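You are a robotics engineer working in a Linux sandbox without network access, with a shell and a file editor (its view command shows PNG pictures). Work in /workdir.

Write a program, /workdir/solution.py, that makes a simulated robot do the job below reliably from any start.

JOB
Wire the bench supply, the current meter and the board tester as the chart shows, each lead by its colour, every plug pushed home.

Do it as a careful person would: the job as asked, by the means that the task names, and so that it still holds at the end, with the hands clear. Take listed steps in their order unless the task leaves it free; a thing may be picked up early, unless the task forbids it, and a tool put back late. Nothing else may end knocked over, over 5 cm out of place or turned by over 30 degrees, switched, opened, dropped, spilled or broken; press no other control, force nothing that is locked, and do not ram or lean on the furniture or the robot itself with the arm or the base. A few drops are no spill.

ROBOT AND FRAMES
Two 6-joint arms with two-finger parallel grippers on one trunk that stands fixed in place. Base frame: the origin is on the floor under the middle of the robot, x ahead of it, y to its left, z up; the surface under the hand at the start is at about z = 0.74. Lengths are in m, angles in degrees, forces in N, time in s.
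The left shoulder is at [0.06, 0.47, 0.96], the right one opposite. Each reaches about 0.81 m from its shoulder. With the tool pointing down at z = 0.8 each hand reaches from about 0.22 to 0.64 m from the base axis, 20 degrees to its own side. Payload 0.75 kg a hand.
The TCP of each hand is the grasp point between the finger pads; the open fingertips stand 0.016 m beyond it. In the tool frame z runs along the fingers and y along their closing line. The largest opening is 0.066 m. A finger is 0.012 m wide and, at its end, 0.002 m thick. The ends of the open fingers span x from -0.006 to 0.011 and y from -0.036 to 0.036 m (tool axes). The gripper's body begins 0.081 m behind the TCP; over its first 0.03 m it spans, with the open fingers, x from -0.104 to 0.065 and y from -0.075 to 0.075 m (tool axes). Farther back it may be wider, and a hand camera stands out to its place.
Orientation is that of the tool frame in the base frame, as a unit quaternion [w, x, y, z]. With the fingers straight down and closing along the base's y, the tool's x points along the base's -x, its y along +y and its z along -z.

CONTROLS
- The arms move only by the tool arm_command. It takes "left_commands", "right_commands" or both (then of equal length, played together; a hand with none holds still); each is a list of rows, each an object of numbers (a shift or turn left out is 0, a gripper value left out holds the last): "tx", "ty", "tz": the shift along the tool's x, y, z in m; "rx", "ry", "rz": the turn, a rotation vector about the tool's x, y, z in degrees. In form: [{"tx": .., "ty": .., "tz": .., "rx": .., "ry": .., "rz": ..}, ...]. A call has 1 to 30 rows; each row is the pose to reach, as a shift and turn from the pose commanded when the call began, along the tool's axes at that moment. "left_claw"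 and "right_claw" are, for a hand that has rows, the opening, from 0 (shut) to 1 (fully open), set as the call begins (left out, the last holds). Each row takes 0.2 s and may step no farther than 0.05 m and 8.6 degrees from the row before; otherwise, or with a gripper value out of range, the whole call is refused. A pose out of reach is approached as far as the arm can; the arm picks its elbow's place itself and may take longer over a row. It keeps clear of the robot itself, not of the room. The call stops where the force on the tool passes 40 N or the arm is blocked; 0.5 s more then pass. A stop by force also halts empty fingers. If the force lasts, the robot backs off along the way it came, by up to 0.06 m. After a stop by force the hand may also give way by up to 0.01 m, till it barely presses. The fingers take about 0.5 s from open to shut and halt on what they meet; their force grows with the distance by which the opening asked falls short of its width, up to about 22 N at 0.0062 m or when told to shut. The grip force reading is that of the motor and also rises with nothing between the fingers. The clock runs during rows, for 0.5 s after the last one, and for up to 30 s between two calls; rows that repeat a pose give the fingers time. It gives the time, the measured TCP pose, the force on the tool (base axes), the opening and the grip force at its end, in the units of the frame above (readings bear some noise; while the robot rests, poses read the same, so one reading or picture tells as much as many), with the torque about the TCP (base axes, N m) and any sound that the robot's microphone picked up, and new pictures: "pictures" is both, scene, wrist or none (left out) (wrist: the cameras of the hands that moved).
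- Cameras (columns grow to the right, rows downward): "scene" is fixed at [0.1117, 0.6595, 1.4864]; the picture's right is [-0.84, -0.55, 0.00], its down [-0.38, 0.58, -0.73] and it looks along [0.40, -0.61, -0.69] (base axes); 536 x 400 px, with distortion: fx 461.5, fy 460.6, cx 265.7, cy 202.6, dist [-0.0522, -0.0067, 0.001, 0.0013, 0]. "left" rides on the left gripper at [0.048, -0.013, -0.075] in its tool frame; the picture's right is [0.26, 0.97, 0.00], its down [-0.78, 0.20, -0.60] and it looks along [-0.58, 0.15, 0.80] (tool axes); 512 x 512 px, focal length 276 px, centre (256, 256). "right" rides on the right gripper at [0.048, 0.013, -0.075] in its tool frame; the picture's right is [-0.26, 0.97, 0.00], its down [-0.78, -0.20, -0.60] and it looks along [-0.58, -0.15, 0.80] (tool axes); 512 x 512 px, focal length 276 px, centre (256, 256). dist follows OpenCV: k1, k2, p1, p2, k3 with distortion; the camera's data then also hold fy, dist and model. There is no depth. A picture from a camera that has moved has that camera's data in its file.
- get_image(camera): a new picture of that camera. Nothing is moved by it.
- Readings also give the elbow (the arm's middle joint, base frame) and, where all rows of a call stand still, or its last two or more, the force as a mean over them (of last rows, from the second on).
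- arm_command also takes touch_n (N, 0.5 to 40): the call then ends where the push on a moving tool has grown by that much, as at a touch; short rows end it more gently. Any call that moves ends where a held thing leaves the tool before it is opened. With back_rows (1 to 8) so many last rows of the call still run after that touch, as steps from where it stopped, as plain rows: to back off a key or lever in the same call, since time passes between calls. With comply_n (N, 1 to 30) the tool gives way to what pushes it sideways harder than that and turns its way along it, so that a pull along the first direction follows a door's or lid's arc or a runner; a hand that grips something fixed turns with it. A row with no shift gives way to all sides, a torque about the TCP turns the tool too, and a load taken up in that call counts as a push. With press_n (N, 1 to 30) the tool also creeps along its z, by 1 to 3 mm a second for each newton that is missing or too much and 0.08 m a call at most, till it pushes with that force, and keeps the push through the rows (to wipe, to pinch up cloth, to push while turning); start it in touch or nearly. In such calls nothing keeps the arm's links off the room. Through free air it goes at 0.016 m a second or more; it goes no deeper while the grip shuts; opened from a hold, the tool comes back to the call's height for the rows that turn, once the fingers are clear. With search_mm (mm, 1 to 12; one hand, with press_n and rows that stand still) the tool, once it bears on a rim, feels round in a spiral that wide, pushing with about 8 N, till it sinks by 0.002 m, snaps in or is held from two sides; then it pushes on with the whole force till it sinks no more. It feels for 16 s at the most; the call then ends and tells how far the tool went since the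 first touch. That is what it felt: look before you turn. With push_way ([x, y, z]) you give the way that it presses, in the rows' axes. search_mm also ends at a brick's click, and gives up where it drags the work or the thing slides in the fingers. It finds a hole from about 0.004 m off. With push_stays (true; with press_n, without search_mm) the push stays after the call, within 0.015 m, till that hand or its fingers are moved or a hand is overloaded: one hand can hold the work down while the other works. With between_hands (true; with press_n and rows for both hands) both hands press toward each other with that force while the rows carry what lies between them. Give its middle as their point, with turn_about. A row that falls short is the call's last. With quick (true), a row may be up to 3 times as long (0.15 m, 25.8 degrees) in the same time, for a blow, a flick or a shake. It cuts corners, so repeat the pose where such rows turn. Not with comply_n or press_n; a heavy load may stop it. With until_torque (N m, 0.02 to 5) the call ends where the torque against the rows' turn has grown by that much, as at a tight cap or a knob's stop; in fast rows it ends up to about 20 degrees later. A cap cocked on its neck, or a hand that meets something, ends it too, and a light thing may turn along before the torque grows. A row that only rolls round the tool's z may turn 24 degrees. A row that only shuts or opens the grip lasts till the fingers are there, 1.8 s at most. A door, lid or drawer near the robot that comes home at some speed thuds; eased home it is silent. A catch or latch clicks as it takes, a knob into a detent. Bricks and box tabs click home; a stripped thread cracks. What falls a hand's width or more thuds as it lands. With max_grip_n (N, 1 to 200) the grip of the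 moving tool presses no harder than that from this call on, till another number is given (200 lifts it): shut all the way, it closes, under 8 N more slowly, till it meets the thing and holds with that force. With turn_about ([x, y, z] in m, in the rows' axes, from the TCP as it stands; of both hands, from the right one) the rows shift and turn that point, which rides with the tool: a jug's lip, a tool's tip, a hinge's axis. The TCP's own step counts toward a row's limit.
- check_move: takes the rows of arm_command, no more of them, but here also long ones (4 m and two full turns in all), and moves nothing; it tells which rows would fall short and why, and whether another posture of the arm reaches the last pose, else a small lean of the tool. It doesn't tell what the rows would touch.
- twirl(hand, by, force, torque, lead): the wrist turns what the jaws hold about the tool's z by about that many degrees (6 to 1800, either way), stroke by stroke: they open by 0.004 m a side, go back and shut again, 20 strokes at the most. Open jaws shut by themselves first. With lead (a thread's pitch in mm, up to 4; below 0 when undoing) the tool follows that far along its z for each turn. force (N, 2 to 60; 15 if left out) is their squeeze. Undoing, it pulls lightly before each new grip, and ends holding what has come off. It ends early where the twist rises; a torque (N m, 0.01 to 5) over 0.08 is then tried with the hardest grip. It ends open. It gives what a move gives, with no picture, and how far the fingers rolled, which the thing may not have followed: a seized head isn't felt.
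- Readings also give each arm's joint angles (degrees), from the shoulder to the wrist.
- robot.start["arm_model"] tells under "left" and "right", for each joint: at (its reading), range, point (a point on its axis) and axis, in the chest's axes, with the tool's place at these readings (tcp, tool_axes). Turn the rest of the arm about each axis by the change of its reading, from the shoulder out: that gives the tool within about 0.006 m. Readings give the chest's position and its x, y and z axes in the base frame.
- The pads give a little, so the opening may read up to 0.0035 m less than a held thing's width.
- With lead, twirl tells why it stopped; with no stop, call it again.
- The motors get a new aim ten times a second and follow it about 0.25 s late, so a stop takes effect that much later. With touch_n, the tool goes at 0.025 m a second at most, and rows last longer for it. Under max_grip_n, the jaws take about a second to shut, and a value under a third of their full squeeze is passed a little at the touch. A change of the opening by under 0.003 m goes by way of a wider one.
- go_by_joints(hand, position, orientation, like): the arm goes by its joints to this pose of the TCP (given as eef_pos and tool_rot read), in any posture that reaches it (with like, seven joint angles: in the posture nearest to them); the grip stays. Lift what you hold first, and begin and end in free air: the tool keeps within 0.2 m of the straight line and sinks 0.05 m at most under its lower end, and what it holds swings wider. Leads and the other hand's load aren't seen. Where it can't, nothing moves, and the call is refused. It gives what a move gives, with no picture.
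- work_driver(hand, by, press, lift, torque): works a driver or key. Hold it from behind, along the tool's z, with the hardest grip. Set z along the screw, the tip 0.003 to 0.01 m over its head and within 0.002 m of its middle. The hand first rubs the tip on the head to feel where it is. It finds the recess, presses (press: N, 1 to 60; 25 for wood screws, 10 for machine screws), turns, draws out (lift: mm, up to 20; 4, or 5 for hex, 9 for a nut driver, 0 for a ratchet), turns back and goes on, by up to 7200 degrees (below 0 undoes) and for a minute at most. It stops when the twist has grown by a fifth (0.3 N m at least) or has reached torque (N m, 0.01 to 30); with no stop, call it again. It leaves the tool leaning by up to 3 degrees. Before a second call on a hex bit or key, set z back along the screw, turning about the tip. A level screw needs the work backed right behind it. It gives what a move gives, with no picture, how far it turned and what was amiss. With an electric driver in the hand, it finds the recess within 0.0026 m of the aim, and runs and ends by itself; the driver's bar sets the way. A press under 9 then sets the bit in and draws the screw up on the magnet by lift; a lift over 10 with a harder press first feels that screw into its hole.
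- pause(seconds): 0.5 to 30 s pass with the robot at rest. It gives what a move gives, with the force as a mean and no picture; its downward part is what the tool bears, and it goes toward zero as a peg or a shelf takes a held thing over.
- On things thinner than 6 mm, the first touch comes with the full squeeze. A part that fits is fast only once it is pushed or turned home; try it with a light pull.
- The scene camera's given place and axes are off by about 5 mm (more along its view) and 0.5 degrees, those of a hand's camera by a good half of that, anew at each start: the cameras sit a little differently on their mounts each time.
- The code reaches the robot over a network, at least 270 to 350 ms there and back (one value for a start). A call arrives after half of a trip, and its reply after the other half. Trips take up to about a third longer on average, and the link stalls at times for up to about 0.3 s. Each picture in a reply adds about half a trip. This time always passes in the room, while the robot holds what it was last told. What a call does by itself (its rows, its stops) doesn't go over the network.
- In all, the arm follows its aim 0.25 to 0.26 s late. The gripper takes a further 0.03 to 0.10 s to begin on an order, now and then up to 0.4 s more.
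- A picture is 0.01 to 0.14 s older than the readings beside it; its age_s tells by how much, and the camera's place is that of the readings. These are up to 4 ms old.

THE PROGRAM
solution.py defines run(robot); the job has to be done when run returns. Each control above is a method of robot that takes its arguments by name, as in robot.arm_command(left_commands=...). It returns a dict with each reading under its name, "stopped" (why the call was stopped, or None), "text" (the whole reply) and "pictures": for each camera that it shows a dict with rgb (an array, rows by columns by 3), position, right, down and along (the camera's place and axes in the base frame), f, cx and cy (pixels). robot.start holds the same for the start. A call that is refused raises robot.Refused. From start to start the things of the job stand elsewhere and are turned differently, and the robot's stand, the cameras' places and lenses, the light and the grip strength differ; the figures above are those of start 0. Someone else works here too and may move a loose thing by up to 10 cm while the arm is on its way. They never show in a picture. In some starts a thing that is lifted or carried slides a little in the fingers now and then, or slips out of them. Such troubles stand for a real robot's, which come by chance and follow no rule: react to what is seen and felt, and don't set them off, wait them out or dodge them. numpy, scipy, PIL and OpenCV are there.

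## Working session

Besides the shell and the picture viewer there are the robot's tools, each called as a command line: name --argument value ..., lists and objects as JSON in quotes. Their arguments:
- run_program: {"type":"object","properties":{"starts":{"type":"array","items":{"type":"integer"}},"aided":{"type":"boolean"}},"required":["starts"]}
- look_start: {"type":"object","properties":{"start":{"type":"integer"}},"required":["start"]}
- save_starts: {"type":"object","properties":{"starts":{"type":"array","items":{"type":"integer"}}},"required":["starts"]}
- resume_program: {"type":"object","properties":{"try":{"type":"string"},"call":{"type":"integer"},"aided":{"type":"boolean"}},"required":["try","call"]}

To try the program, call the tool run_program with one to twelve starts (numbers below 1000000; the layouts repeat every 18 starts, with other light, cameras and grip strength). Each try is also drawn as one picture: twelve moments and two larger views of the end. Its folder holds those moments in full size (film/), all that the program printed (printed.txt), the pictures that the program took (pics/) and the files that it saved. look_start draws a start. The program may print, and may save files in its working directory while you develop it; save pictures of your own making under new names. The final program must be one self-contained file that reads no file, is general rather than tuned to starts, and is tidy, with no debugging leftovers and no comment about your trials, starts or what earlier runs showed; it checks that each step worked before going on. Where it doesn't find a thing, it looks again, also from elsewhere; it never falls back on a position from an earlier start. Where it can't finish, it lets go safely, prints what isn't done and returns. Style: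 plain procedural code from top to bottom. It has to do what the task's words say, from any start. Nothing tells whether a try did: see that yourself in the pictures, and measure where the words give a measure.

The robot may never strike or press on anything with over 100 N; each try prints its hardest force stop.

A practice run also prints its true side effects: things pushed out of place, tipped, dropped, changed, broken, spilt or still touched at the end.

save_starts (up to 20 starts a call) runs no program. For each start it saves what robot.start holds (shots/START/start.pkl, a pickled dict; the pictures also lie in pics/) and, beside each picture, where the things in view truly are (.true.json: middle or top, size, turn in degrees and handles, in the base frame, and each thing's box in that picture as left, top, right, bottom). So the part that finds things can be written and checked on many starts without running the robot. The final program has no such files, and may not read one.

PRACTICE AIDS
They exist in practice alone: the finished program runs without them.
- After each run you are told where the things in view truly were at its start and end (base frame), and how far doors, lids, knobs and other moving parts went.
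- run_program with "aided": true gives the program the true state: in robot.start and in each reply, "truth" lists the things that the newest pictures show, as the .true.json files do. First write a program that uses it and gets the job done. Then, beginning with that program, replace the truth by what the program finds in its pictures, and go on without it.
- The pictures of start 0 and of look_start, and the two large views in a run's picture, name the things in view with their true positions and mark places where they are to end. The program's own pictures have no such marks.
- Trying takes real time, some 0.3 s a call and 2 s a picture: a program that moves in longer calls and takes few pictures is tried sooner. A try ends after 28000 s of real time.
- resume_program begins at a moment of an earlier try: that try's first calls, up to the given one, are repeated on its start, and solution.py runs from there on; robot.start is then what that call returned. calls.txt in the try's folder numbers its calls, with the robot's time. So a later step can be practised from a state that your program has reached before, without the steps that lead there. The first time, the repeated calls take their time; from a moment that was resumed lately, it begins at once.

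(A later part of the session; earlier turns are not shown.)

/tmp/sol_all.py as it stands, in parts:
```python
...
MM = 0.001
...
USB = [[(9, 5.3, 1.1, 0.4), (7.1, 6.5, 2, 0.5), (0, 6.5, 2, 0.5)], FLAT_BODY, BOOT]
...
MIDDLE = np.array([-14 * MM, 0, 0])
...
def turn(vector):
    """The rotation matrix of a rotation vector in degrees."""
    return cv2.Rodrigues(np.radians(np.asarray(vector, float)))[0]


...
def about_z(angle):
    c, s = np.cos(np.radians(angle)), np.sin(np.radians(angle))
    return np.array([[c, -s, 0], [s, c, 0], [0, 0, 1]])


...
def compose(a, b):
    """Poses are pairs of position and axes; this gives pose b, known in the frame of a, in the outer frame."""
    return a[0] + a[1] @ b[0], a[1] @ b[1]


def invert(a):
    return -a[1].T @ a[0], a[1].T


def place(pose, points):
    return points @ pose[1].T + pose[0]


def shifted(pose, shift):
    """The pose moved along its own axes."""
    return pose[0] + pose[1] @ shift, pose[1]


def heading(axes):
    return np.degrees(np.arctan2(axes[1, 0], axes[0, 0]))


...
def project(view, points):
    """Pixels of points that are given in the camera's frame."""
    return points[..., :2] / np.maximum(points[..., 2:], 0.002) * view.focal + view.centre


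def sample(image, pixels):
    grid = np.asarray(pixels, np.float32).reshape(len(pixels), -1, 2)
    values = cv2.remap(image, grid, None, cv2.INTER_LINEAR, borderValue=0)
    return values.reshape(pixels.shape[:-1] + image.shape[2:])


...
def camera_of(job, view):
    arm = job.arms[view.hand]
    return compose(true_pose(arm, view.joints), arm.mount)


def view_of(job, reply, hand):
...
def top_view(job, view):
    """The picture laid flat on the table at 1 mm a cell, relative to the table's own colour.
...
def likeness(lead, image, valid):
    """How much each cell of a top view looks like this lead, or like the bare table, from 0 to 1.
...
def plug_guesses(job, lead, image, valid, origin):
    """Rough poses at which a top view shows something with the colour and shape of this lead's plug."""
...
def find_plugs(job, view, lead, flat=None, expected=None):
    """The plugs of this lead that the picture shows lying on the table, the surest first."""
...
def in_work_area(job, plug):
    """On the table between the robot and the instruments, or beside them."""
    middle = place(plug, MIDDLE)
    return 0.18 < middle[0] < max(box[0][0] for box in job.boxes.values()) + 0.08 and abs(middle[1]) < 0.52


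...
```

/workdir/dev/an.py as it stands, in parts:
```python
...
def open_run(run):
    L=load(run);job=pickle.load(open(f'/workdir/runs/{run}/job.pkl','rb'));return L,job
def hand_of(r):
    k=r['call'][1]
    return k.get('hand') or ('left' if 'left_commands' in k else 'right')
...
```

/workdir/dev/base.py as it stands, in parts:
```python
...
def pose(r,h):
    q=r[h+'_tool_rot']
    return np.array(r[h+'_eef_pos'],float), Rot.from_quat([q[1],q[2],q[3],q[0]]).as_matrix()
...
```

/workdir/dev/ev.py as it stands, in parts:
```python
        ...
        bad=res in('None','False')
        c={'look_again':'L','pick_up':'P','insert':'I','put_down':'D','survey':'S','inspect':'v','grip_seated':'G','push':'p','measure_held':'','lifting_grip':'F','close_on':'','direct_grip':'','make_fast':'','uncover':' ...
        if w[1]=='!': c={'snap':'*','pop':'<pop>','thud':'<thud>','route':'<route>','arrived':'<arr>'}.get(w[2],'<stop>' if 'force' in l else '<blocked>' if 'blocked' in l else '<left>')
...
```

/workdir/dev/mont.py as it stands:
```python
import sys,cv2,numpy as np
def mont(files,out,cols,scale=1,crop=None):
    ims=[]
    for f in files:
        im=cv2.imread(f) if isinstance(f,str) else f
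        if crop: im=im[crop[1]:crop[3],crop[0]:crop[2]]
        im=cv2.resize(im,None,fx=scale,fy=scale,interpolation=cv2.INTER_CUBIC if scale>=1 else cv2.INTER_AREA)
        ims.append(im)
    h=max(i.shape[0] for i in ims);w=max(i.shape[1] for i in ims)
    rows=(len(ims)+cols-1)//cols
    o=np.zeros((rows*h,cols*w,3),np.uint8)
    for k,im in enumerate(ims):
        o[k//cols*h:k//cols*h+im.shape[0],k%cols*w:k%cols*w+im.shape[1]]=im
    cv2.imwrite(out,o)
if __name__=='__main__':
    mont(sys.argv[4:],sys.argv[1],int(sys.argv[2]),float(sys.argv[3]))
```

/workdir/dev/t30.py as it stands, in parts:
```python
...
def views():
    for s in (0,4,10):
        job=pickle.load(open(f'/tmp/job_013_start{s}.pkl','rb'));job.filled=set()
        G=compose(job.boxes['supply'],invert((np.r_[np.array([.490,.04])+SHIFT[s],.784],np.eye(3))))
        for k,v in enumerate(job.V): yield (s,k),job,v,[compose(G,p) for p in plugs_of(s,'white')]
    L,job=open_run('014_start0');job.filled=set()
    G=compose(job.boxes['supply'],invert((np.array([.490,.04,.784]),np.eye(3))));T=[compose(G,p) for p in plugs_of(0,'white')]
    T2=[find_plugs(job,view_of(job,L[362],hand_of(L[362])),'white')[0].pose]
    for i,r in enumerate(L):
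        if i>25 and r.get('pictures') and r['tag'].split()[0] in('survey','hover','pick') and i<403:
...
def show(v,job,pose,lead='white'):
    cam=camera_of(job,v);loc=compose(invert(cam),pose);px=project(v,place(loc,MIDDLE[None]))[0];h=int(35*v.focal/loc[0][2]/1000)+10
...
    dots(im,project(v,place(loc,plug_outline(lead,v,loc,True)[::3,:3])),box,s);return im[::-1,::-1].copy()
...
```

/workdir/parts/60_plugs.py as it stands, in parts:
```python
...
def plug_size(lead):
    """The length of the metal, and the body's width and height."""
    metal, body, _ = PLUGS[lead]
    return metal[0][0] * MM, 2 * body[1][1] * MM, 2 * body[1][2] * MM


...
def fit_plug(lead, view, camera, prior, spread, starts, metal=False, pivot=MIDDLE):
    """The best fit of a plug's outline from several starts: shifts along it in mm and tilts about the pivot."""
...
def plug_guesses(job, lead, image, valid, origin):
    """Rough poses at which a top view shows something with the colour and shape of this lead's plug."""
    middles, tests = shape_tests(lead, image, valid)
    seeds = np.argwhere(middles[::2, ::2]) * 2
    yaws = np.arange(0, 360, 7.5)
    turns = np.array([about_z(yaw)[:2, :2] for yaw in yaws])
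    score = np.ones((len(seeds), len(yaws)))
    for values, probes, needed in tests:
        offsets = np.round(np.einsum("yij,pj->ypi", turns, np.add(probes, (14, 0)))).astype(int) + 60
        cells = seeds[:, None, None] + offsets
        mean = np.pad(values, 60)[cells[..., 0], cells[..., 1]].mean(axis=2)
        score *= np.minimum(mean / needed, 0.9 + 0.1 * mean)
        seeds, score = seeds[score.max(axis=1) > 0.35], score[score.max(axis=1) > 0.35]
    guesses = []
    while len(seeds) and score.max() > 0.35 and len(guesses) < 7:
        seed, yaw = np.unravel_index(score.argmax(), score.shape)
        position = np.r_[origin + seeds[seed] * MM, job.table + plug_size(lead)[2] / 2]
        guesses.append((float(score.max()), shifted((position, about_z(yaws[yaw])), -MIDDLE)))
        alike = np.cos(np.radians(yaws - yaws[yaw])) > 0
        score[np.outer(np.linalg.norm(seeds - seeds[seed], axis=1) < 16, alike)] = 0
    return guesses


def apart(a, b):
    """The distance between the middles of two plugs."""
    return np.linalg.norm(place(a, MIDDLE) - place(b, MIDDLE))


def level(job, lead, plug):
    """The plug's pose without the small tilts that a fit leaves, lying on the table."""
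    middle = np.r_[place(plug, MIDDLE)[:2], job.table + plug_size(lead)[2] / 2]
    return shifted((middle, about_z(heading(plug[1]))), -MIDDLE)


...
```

View /workdir/v/a.png

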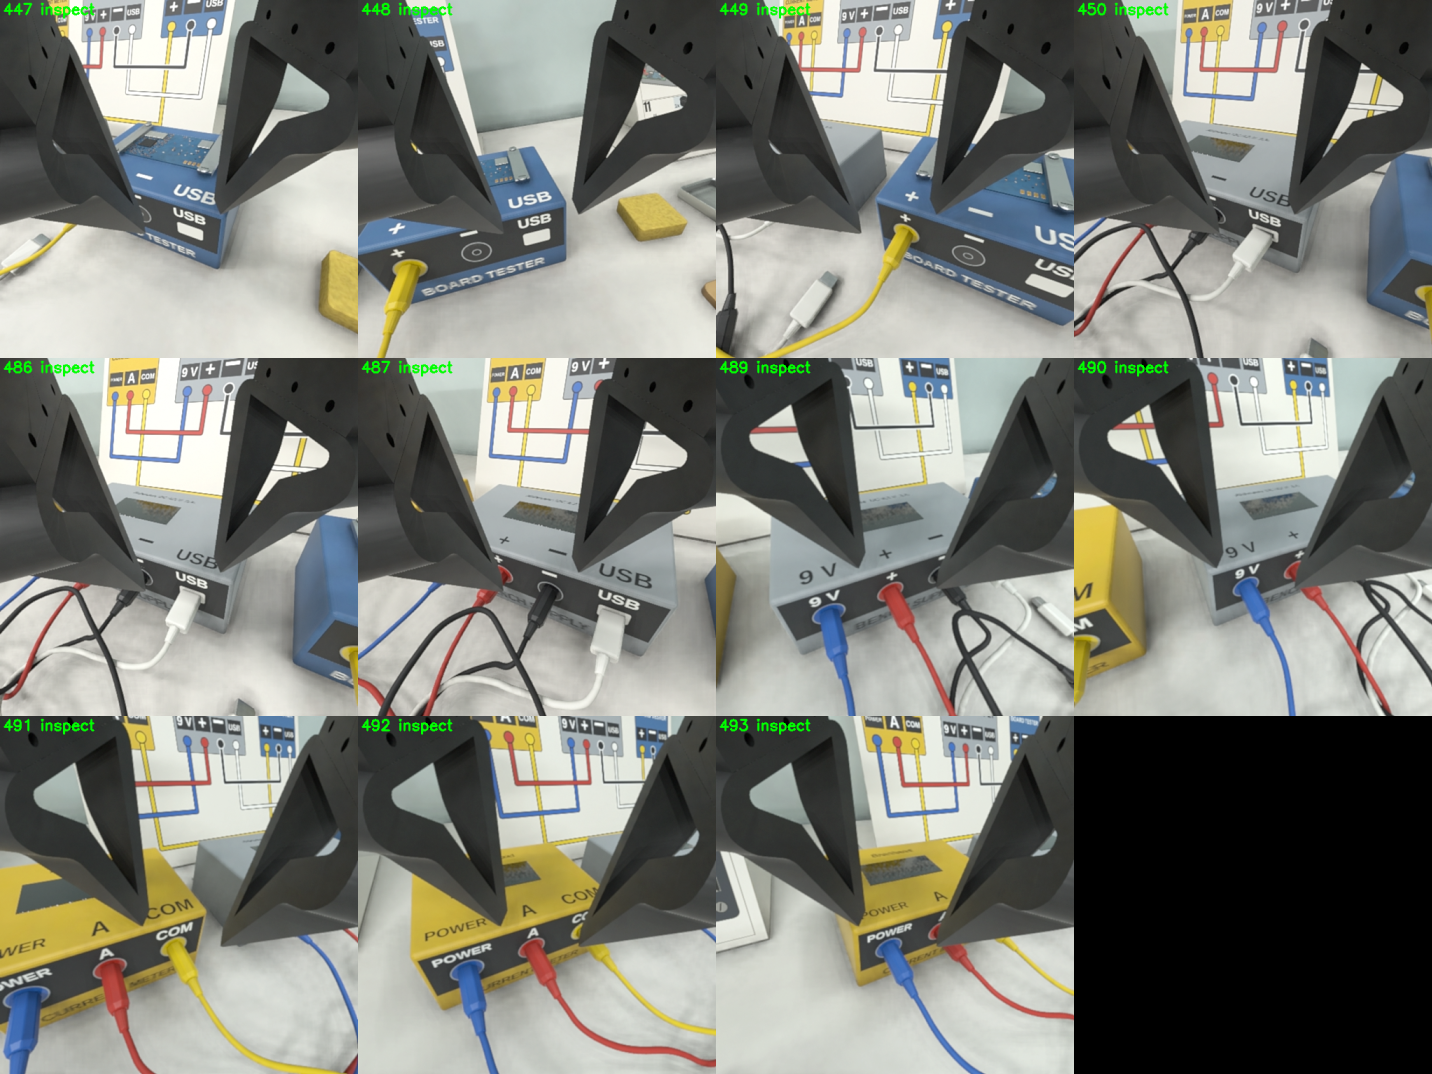

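```bash
cd /workdir
cat dev/t30.py dev/lib.py; cat > dev/t33.py <<'E'
"""t33.py RUN lead x y calls...: top view and likeness round a place"""
from an import *
L,job=open_run(sys.argv[1]);lead=sys.argv[2];ims=[];P=np.array([float(sys.argv[3]),float(sys.argv[4])])
for i in map(int,sys.argv[5:]):
    r=L[i]
    if not r.get('pictures'): continue
    vars(job).update(vars(pickle.loads(r['state'])))
    v=view_of(job,r,hand_of(r));im,valid,o=top_view(job,v);cam=camera_of(job,v)
    c=np.round((P-o)/MM).astype(int)+80
    if not (80<c[1]<880 and valid[c[0]-80,c[1]-80]): continue
    G=[(round(s,2),(p[0][:2]/MM).round(),round(heading(p[1]))) for s,p in plug_guesses(job,lead,im,valid,o) if np.linalg.norm(p[0][:2]-P)<.04]
    F=[(round(f.sureness,2),(f.pose[0][:2]/MM).round(),round(heading(f.pose[1])),round(f.pose[1][2,1])) for f in find_plugs(job,v,lead,(im,valid,o))]
    print(i,G,'F',F)
    cut=lambda a:cv2.resize(np.pad(a,((80,80),(80,80),(0,0)))[c[0]-60:c[0]+35,c[1]-40:c[1]+40][::-1,::-1],None,fx=2.4,fy=2.4,interpolation=cv2.INTER_NEAREST)
    a=cut((im[...,::-1]*200*valid[...,None]).clip(0,255).astype(np.uint8));cv2.putText(a,str(i),(2,14),0,.5,(0,255,0))
    ims+=[a,cut(np.dstack([likeness(lead,im,valid)*255]*3).astype(np.uint8))]
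mont(ims,'v/a.png',8)
E
python3 dev/t33.py 016_start10 white .41 -.005 $(seq 350 372)
```

```text
"""white detector on all logged views"""
from an import *
from t12 import *
import time
def views():
    for s in (0,4,10):
        job=pickle.load(open(f'/tmp/job_013_start{s}.pkl','rb'));job.filled=set()
        G=compose(job.boxes['supply'],invert((np.r_[np.array([.490,.04])+SHIFT[s],.784],np.eye(3))))
        for k,v in enumerate(job.V): yield (s,k),job,v,[compose(G,p) for p in plugs_of(s,'white')]
    L,job=open_run('014_start0');job.filled=set()
    G=compose(job.boxes['supply'],invert((np.array([.490,.04,.784]),np.eye(3))));T=[compose(G,p) for p in plugs_of(0,'white')]
    T2=[find_plugs(job,view_of(job,L[362],hand_of(L[362])),'white')[0].pose]
    for i,r in enumerate(L):
        if i>25 and r.get('pictures') and r['tag'].split()[0] in('survey','hover','pick') and i<403:
            yield ('14',i),job,view_of(job,r,hand_of(r)),(T if i<272 else T2)
def show(v,job,pose,lead='white'):
    cam=camera_of(job,v);loc=compose(invert(cam),pose);px=project(v,place(loc,MIDDLE[None]))[0];h=int(35*v.focal/loc[0][2]/1000)+10
    box=(int(px[0])-h,int(px[1])-h,int(px[0])+h,int(px[1])+h);s=100/h;im=cv2.warpAffine(bgr(v),np.array([[s,0,(.5-box[0])*s-.5],[0,s,(.5-box[1])*s-.5]]),(200,200),flags=cv2.INTER_CUBIC)
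    dots(im,project(v,place(loc,plug_outline(lead,v,loc,True)[::3,:3])),box,s);return im[::-1,::-1].copy()
if __name__=='__main__':
    good,bad,miss=[],[],[];t=time.time();n=0
    for key,job,v,T in views():
        flat=top_view(job,v);F=find_plugs(job,v,'white',flat);n+=1;hit=set()
        for p in F:
            d,i=min((apart(p.pose,q),i) for i,q in enumerate(T));ok=d<.006 and p.pose[1][:,0]@T[i][1][:,0]>.97
            (good if ok else bad).append((p.sureness,key,show(v,job,p.pose),p))
            if ok:hit.add(i)
        for i,q in enumerate(T):
            cell=np.round((place(q,np.array([[-45,0,0],[-14,-12,0],[-14,12,0],[12,0,0]])*MM)[:,:2]-flat[2])/MM).astype(int)
            if i not in hit and (cell>0).all() and (cell<flat[1].shape).all() and flat[1][cell[:,0],cell[:,1]].all(): miss.append((0,key,show(v,job,q)))
    print(n,(time.time()-t)/n,len(good),len(bad),len(miss));good.sort(key=lambda a:a[0]);bad.sort(key=lambda a:-a[0])
    print('good',np.array([g[0] for g in good]));print('bad',[(round(b[0],2),b[1]) for b in bad[:12]]);print('miss',[m[1] for m in miss])
    blank=[np.zeros((200,200,3),np.uint8)]*6
    mont(sum([([a[2] for a in X]+blank)[:6] for X in (good,bad,miss)],[]),'v/a.png',6)
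import glob,os,pickle,sys
def source(upto=99):
    return ''.join(open(f).read() for f in sorted(glob.glob('/workdir/parts/*.py')) if int(os.path.basename(f)[:2])<=upto)
exec(compile(source(),'/tmp/sol_all.py','exec'),globals())
open('/tmp/sol_all.py','w').write(source())
np.set_printoptions(suppress=True,precision=2,linewidth=220,floatmode='fixed')
from mont import mont
from zoom import zoom
def dots(im,pix,box,s,col=(0,255,0),r=1):
    for u,v in pix:
        if np.isfinite(u) and abs(u)<5000 and abs(v)<5000: cv2.circle(im,(int(((u-box[0]+.5)*s-.5)*8),int(((v-box[1]+.5)*s-.5)*8)),r*8,col,-1,cv2.LINE_AA,3)
def bgr(view): return view.image.clip(0,255).astype(np.uint8)[...,::-1].copy()
def load(run):
    L=pickle.load(open(f'/workdir/runs/{run}/log.pkl','rb'))
    for r in L:
        for p in r.get('pictures',{}).values():
            if p['rgb'].ndim<3: p['rgb']=cv2.imdecode(p['rgb'],1)
    return L
351 [(1.0, array([414.00,  -1.00]), 7), (0.73, array([380.00,  -3.00]), 180)] F [(0.56, array([414.00,  -5.00]), 5, 0)]
353 [(0.98, array([410.00,  -2.00]), 7), (0.78, array([378.00,  -6.00]), 180)] F [(0.53, array([413.00,   1.00]), 11, 0)]
358 [(1.0, array([410.00,  -2.00]), 7), (0.77, array([376.00,  -0.00]), 172), (0.43, array([380.00,  18.00]), 45)] F [(0.5, array([410.00,  -5.00]), 1, 0)]
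360 [(1.0, array([408.00,  -4.00]), 7), (0.75, array([378.00,  -4.00]), 180)] F []
364 [(0.85, array([409.00,  13.00]), 38), (0.81, array([379.00,  -7.00]), -158)] F [(0.55, array([303.00, -46.00]), -164, 0)]
369 [(0.64, array([402.00,  -2.00]), 15), (0.42, array([375.00, -11.00]), -158)] F []
372 [(1.0, array([418.00,  -2.00]), 7), (0.71, array([384.00,  -4.00]), 180), (0.54, array([388.00,  20.00]), 45), (0.37, array([388.00, -24.00]), -15)] F []
```

View /workdir/v/a.png

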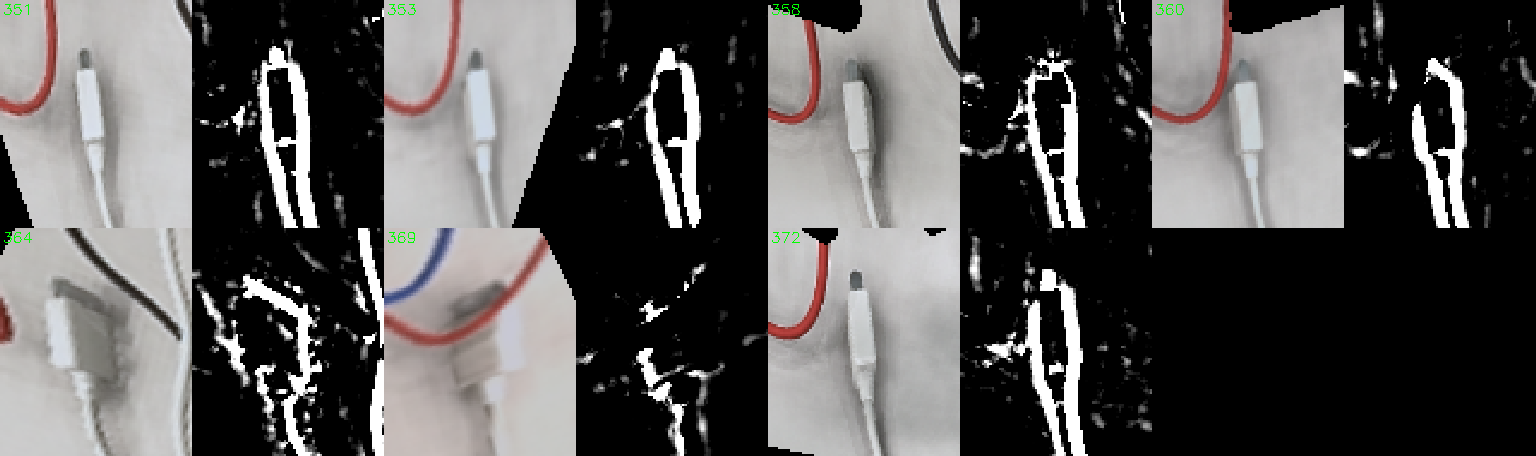

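```bash
cd /workdir; cp -r parts /tmp/parts_016; python3 - <<'E'
import re
p='parts/60_plugs.py';s=open(p).read()
a=s.index('def level(job, lead, plug):')
s=s[:a]+'''def on_edge(plug):
    """Whether a plug stands on its narrow side, as only the flat one can."""
    return abs(plug[1][2, 1]) > 0.7


def level(job, lead, plug, roll=0):
    """The plug's pose on the table, without the small tilts that a fit leaves; roll is 90 for one on its edge."""
    middle = np.r_[place(plug, MIDDLE)[:2], job.table + plug_size(lead)[1 if roll else 2] / 2]
    return shifted((middle, about_z(heading(plug[1])) @ turn([roll, 0, 0])), -MIDDLE)


def evenness(lead, view, camera, pose):
    """1 where the top of a plug at this pose has one even shade, falling to 0.7 where it is patterned."""
    _, width, height = plug_size(lead)
    top = np.array([(x * MM, width / 2, share * height) if on_edge(pose) else (x * MM, share * width, height / 2)
                    for x in range(-23, -3, 2) for share in np.linspace(-0.25, 0.25, 5)])
    shade = sample(view.image, project(view, place(compose(invert(camera), pose), top))).mean(axis=1)
    dark, light = np.percentile(shade, (10, 90))
    return float(np.clip(1.15 - 1.5 * (light - dark) / (light + 1), 0.7, 1))


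def find_plugs(job, view, lead, flat=None, expected=None):
    """The plugs of this lead that the picture shows lying on the table, the surest first."""
    camera, usb = camera_of(job, view), lead == "white"
    guesses = plug_guesses(job, lead, *(flat or top_view(job, view))) + ([(0.8, expected)] if expected else [])
    fits = []
    for score, pose in guesses:
        for roll in (0, 90) if usb else (0,):
            fit = fit_plug(lead, view, camera, level(job, lead, pose, roll), (4, 4, 1, 1, 2, 8),
                           ((0, 0), (-4, 0), (4, 0)), usb)
            sureness = fit.share * score * (evenness(lead, view, camera, fit.pose) if usb else 1)
            if fit.count > 25 and sureness > 0.48:
                fits.append(SimpleNamespace(pose=level(job, lead, fit.pose, roll), sureness=sureness))
    return distinct(fits)


def distinct(plugs):
    """The surest sighting of each plug, the surest first."""
    found = []
    for plug in sorted(plugs, key=lambda plug: -plug.sureness):
        if all(apart(plug.pose, other.pose) > 0.02 for other in found):
            found.append(plug)
    return found
'''
s=s.replace("while len(seeds) and score.max() > 0.35 and len(guesses) < 7:","while len(seeds) and score.max() > 0.5 and len(guesses) < 7:").replace("seeds, score = seeds[score.max(axis=1) > 0.35], score[score.max(axis=1) > 0.35]","seeds, score = seeds[score.max(axis=1) > 0.5], score[score.max(axis=1) > 0.5]")
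open(p,'w').write(s)
E
python3 dev/t33.py 016_start10 white .41 -.005 $(seq 350 372) | sed 's/.* F /F /'
cat > dev/t34.py <<'E'
"""t34.py lead RUN...: all detections in survey / look_again pictures; crops of the doubtful ones"""
from an import *
from t30 import show
lead=sys.argv[1];R=[]
for run in sys.argv[2:]:
    run,_,top=run.partition(':');L,job=open_run(run)
    for i,r in enumerate(L[:int(top or 9999)]):
        if r.get('pictures') and r['tag'] in('survey','look_again'):
            vars(job).update(vars(pickle.loads(r['state'])));v=view_of(job,r,hand_of(r))
            for f in find_plugs(job,v,lead):
                if in_work_area(job,f.pose):
                    im=show(v,job,f.pose,lead);cv2.putText(im,f"{run[9:]}/{i} {f.sureness:.2f} {'E'*on_edge(f.pose)}",(2,16),0,.55,(0,0,255),2);R.append((f.sureness,on_edge(f.pose),im))
R.sort(key=lambda a:a[0]);print(len(R),[f"{a[0]:.2f}{'E'*a[1]}" for a in R])
mont([a[2] for a in R if a[0]<.75 or a[1]][-54:],'v/a.png',9,.85)
E
time python3 dev/t34.py white 016_start0 016_start10:440 016_start12:300 016_start16
```

```text
F [(1.0, array([411.00,  -2.00]), 7, 1)]
F [(0.98, array([409.00,  -3.00]), 6, 1)]
F [(0.94, array([408.00,  -3.00]), 7, 1)]
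F [(0.63, array([380.00,  -5.00]), -174, 1)]
F [(0.65, array([381.00,  -7.00]), -158, 1), (0.56, array([303.00, -46.00]), -172, 1)]
F [(0.53, array([407.00,  -1.00]), 15, 1)]
F [(0.96, array([410.00,  -2.00]), 7, 1)]Traceback (most recent call last):
  File "/workdir/dev/t34.py", line 12, in <module>
    im=show(v,job,f.pose,lead);cv2.putText(im,f"{run[9:]}/{i} {f.sureness:.2f} {'E'*on_edge(f.pose)}",(2,16),0,.55,(0,0,255),2);R.append((f.sureness,on_edge(f.pose),im))
                                                                                ~~~^~~~~~~~~~~~~~~~
TypeError: can't multiply sequence by non-int of type 'numpy.bool'

real	0m1.726s
user	0m1.804s
sys	0m0.108s
```

View /workdir/v/a.png

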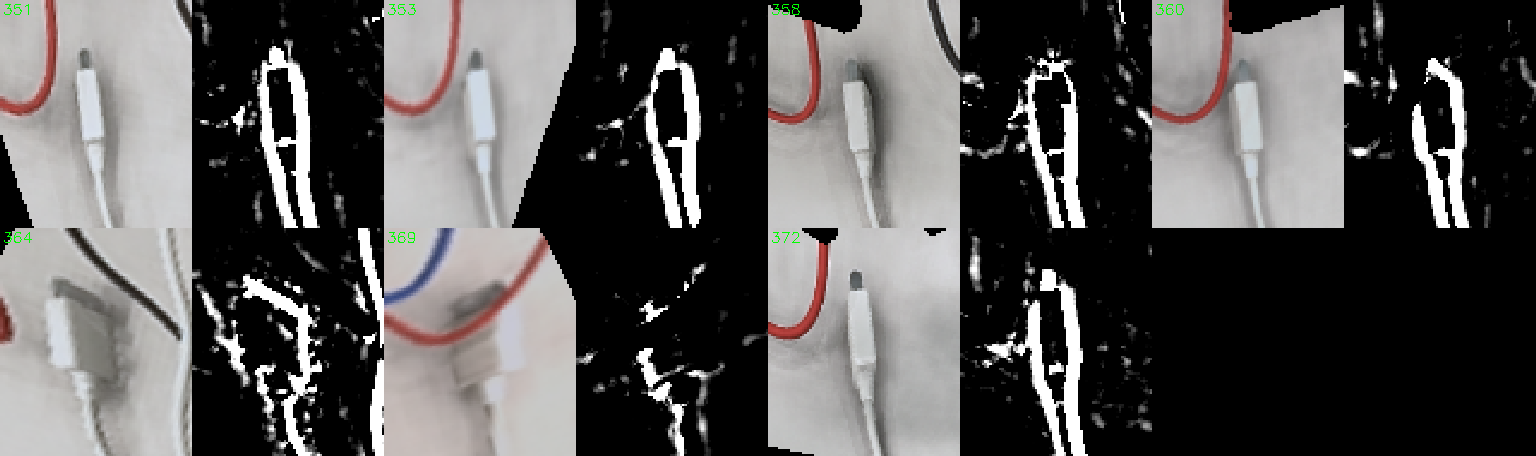

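```bash
cd /workdir; sed -i 's/    return abs(plug\[1\]\[2, 1\]) > 0.7/    return bool(abs(plug[1][2, 1]) > 0.7)/' parts/60_plugs.py; time python3 dev/t34.py white 016_start0 016_start10:440 016_start12:300 016_start16
```

```text
91 ['0.52', '0.53E', '0.53', '0.53', '0.55', '0.55E', '0.56E', '0.57E', '0.57E', '0.63E', '0.64', '0.65', '0.65E', '0.66E', '0.66E', '0.68', '0.68', '0.69', '0.69', '0.69', '0.69', '0.70', '0.70', '0.71', '0.71', '0.71', '0.71', '0.71', '0.72', '0.73', '0.74', '0.74', '0.75E', '0.75', '0.75', '0.76', '0.76', '0.77', '0.77E', '0.78E', '0.78', '0.78', '0.78', '0.78', '0.80', '0.80E', '0.82', '0.82', '0.83', '0.83', '0.83', '0.84', '0.84', '0.84', '0.84', '0.85', '0.86', '0.86', '0.86', '0.87', '0.87', '0.88', '0.88', '0.88', '0.89', '0.89', '0.90', '0.90', '0.90', '0.91', '0.92E', '0.92E', '0.92', '0.93', '0.94', '0.94', '0.94', '0.94E', '0.95E', '0.96E', '0.96E', '0.96E', '0.96E', '0.97', '0.98', '0.98E', '0.98E', '0.98', '1.00E', '1.00', '1.00E']
real	1m30.279s
user	1m30.456s
sys	0m0.944s
```

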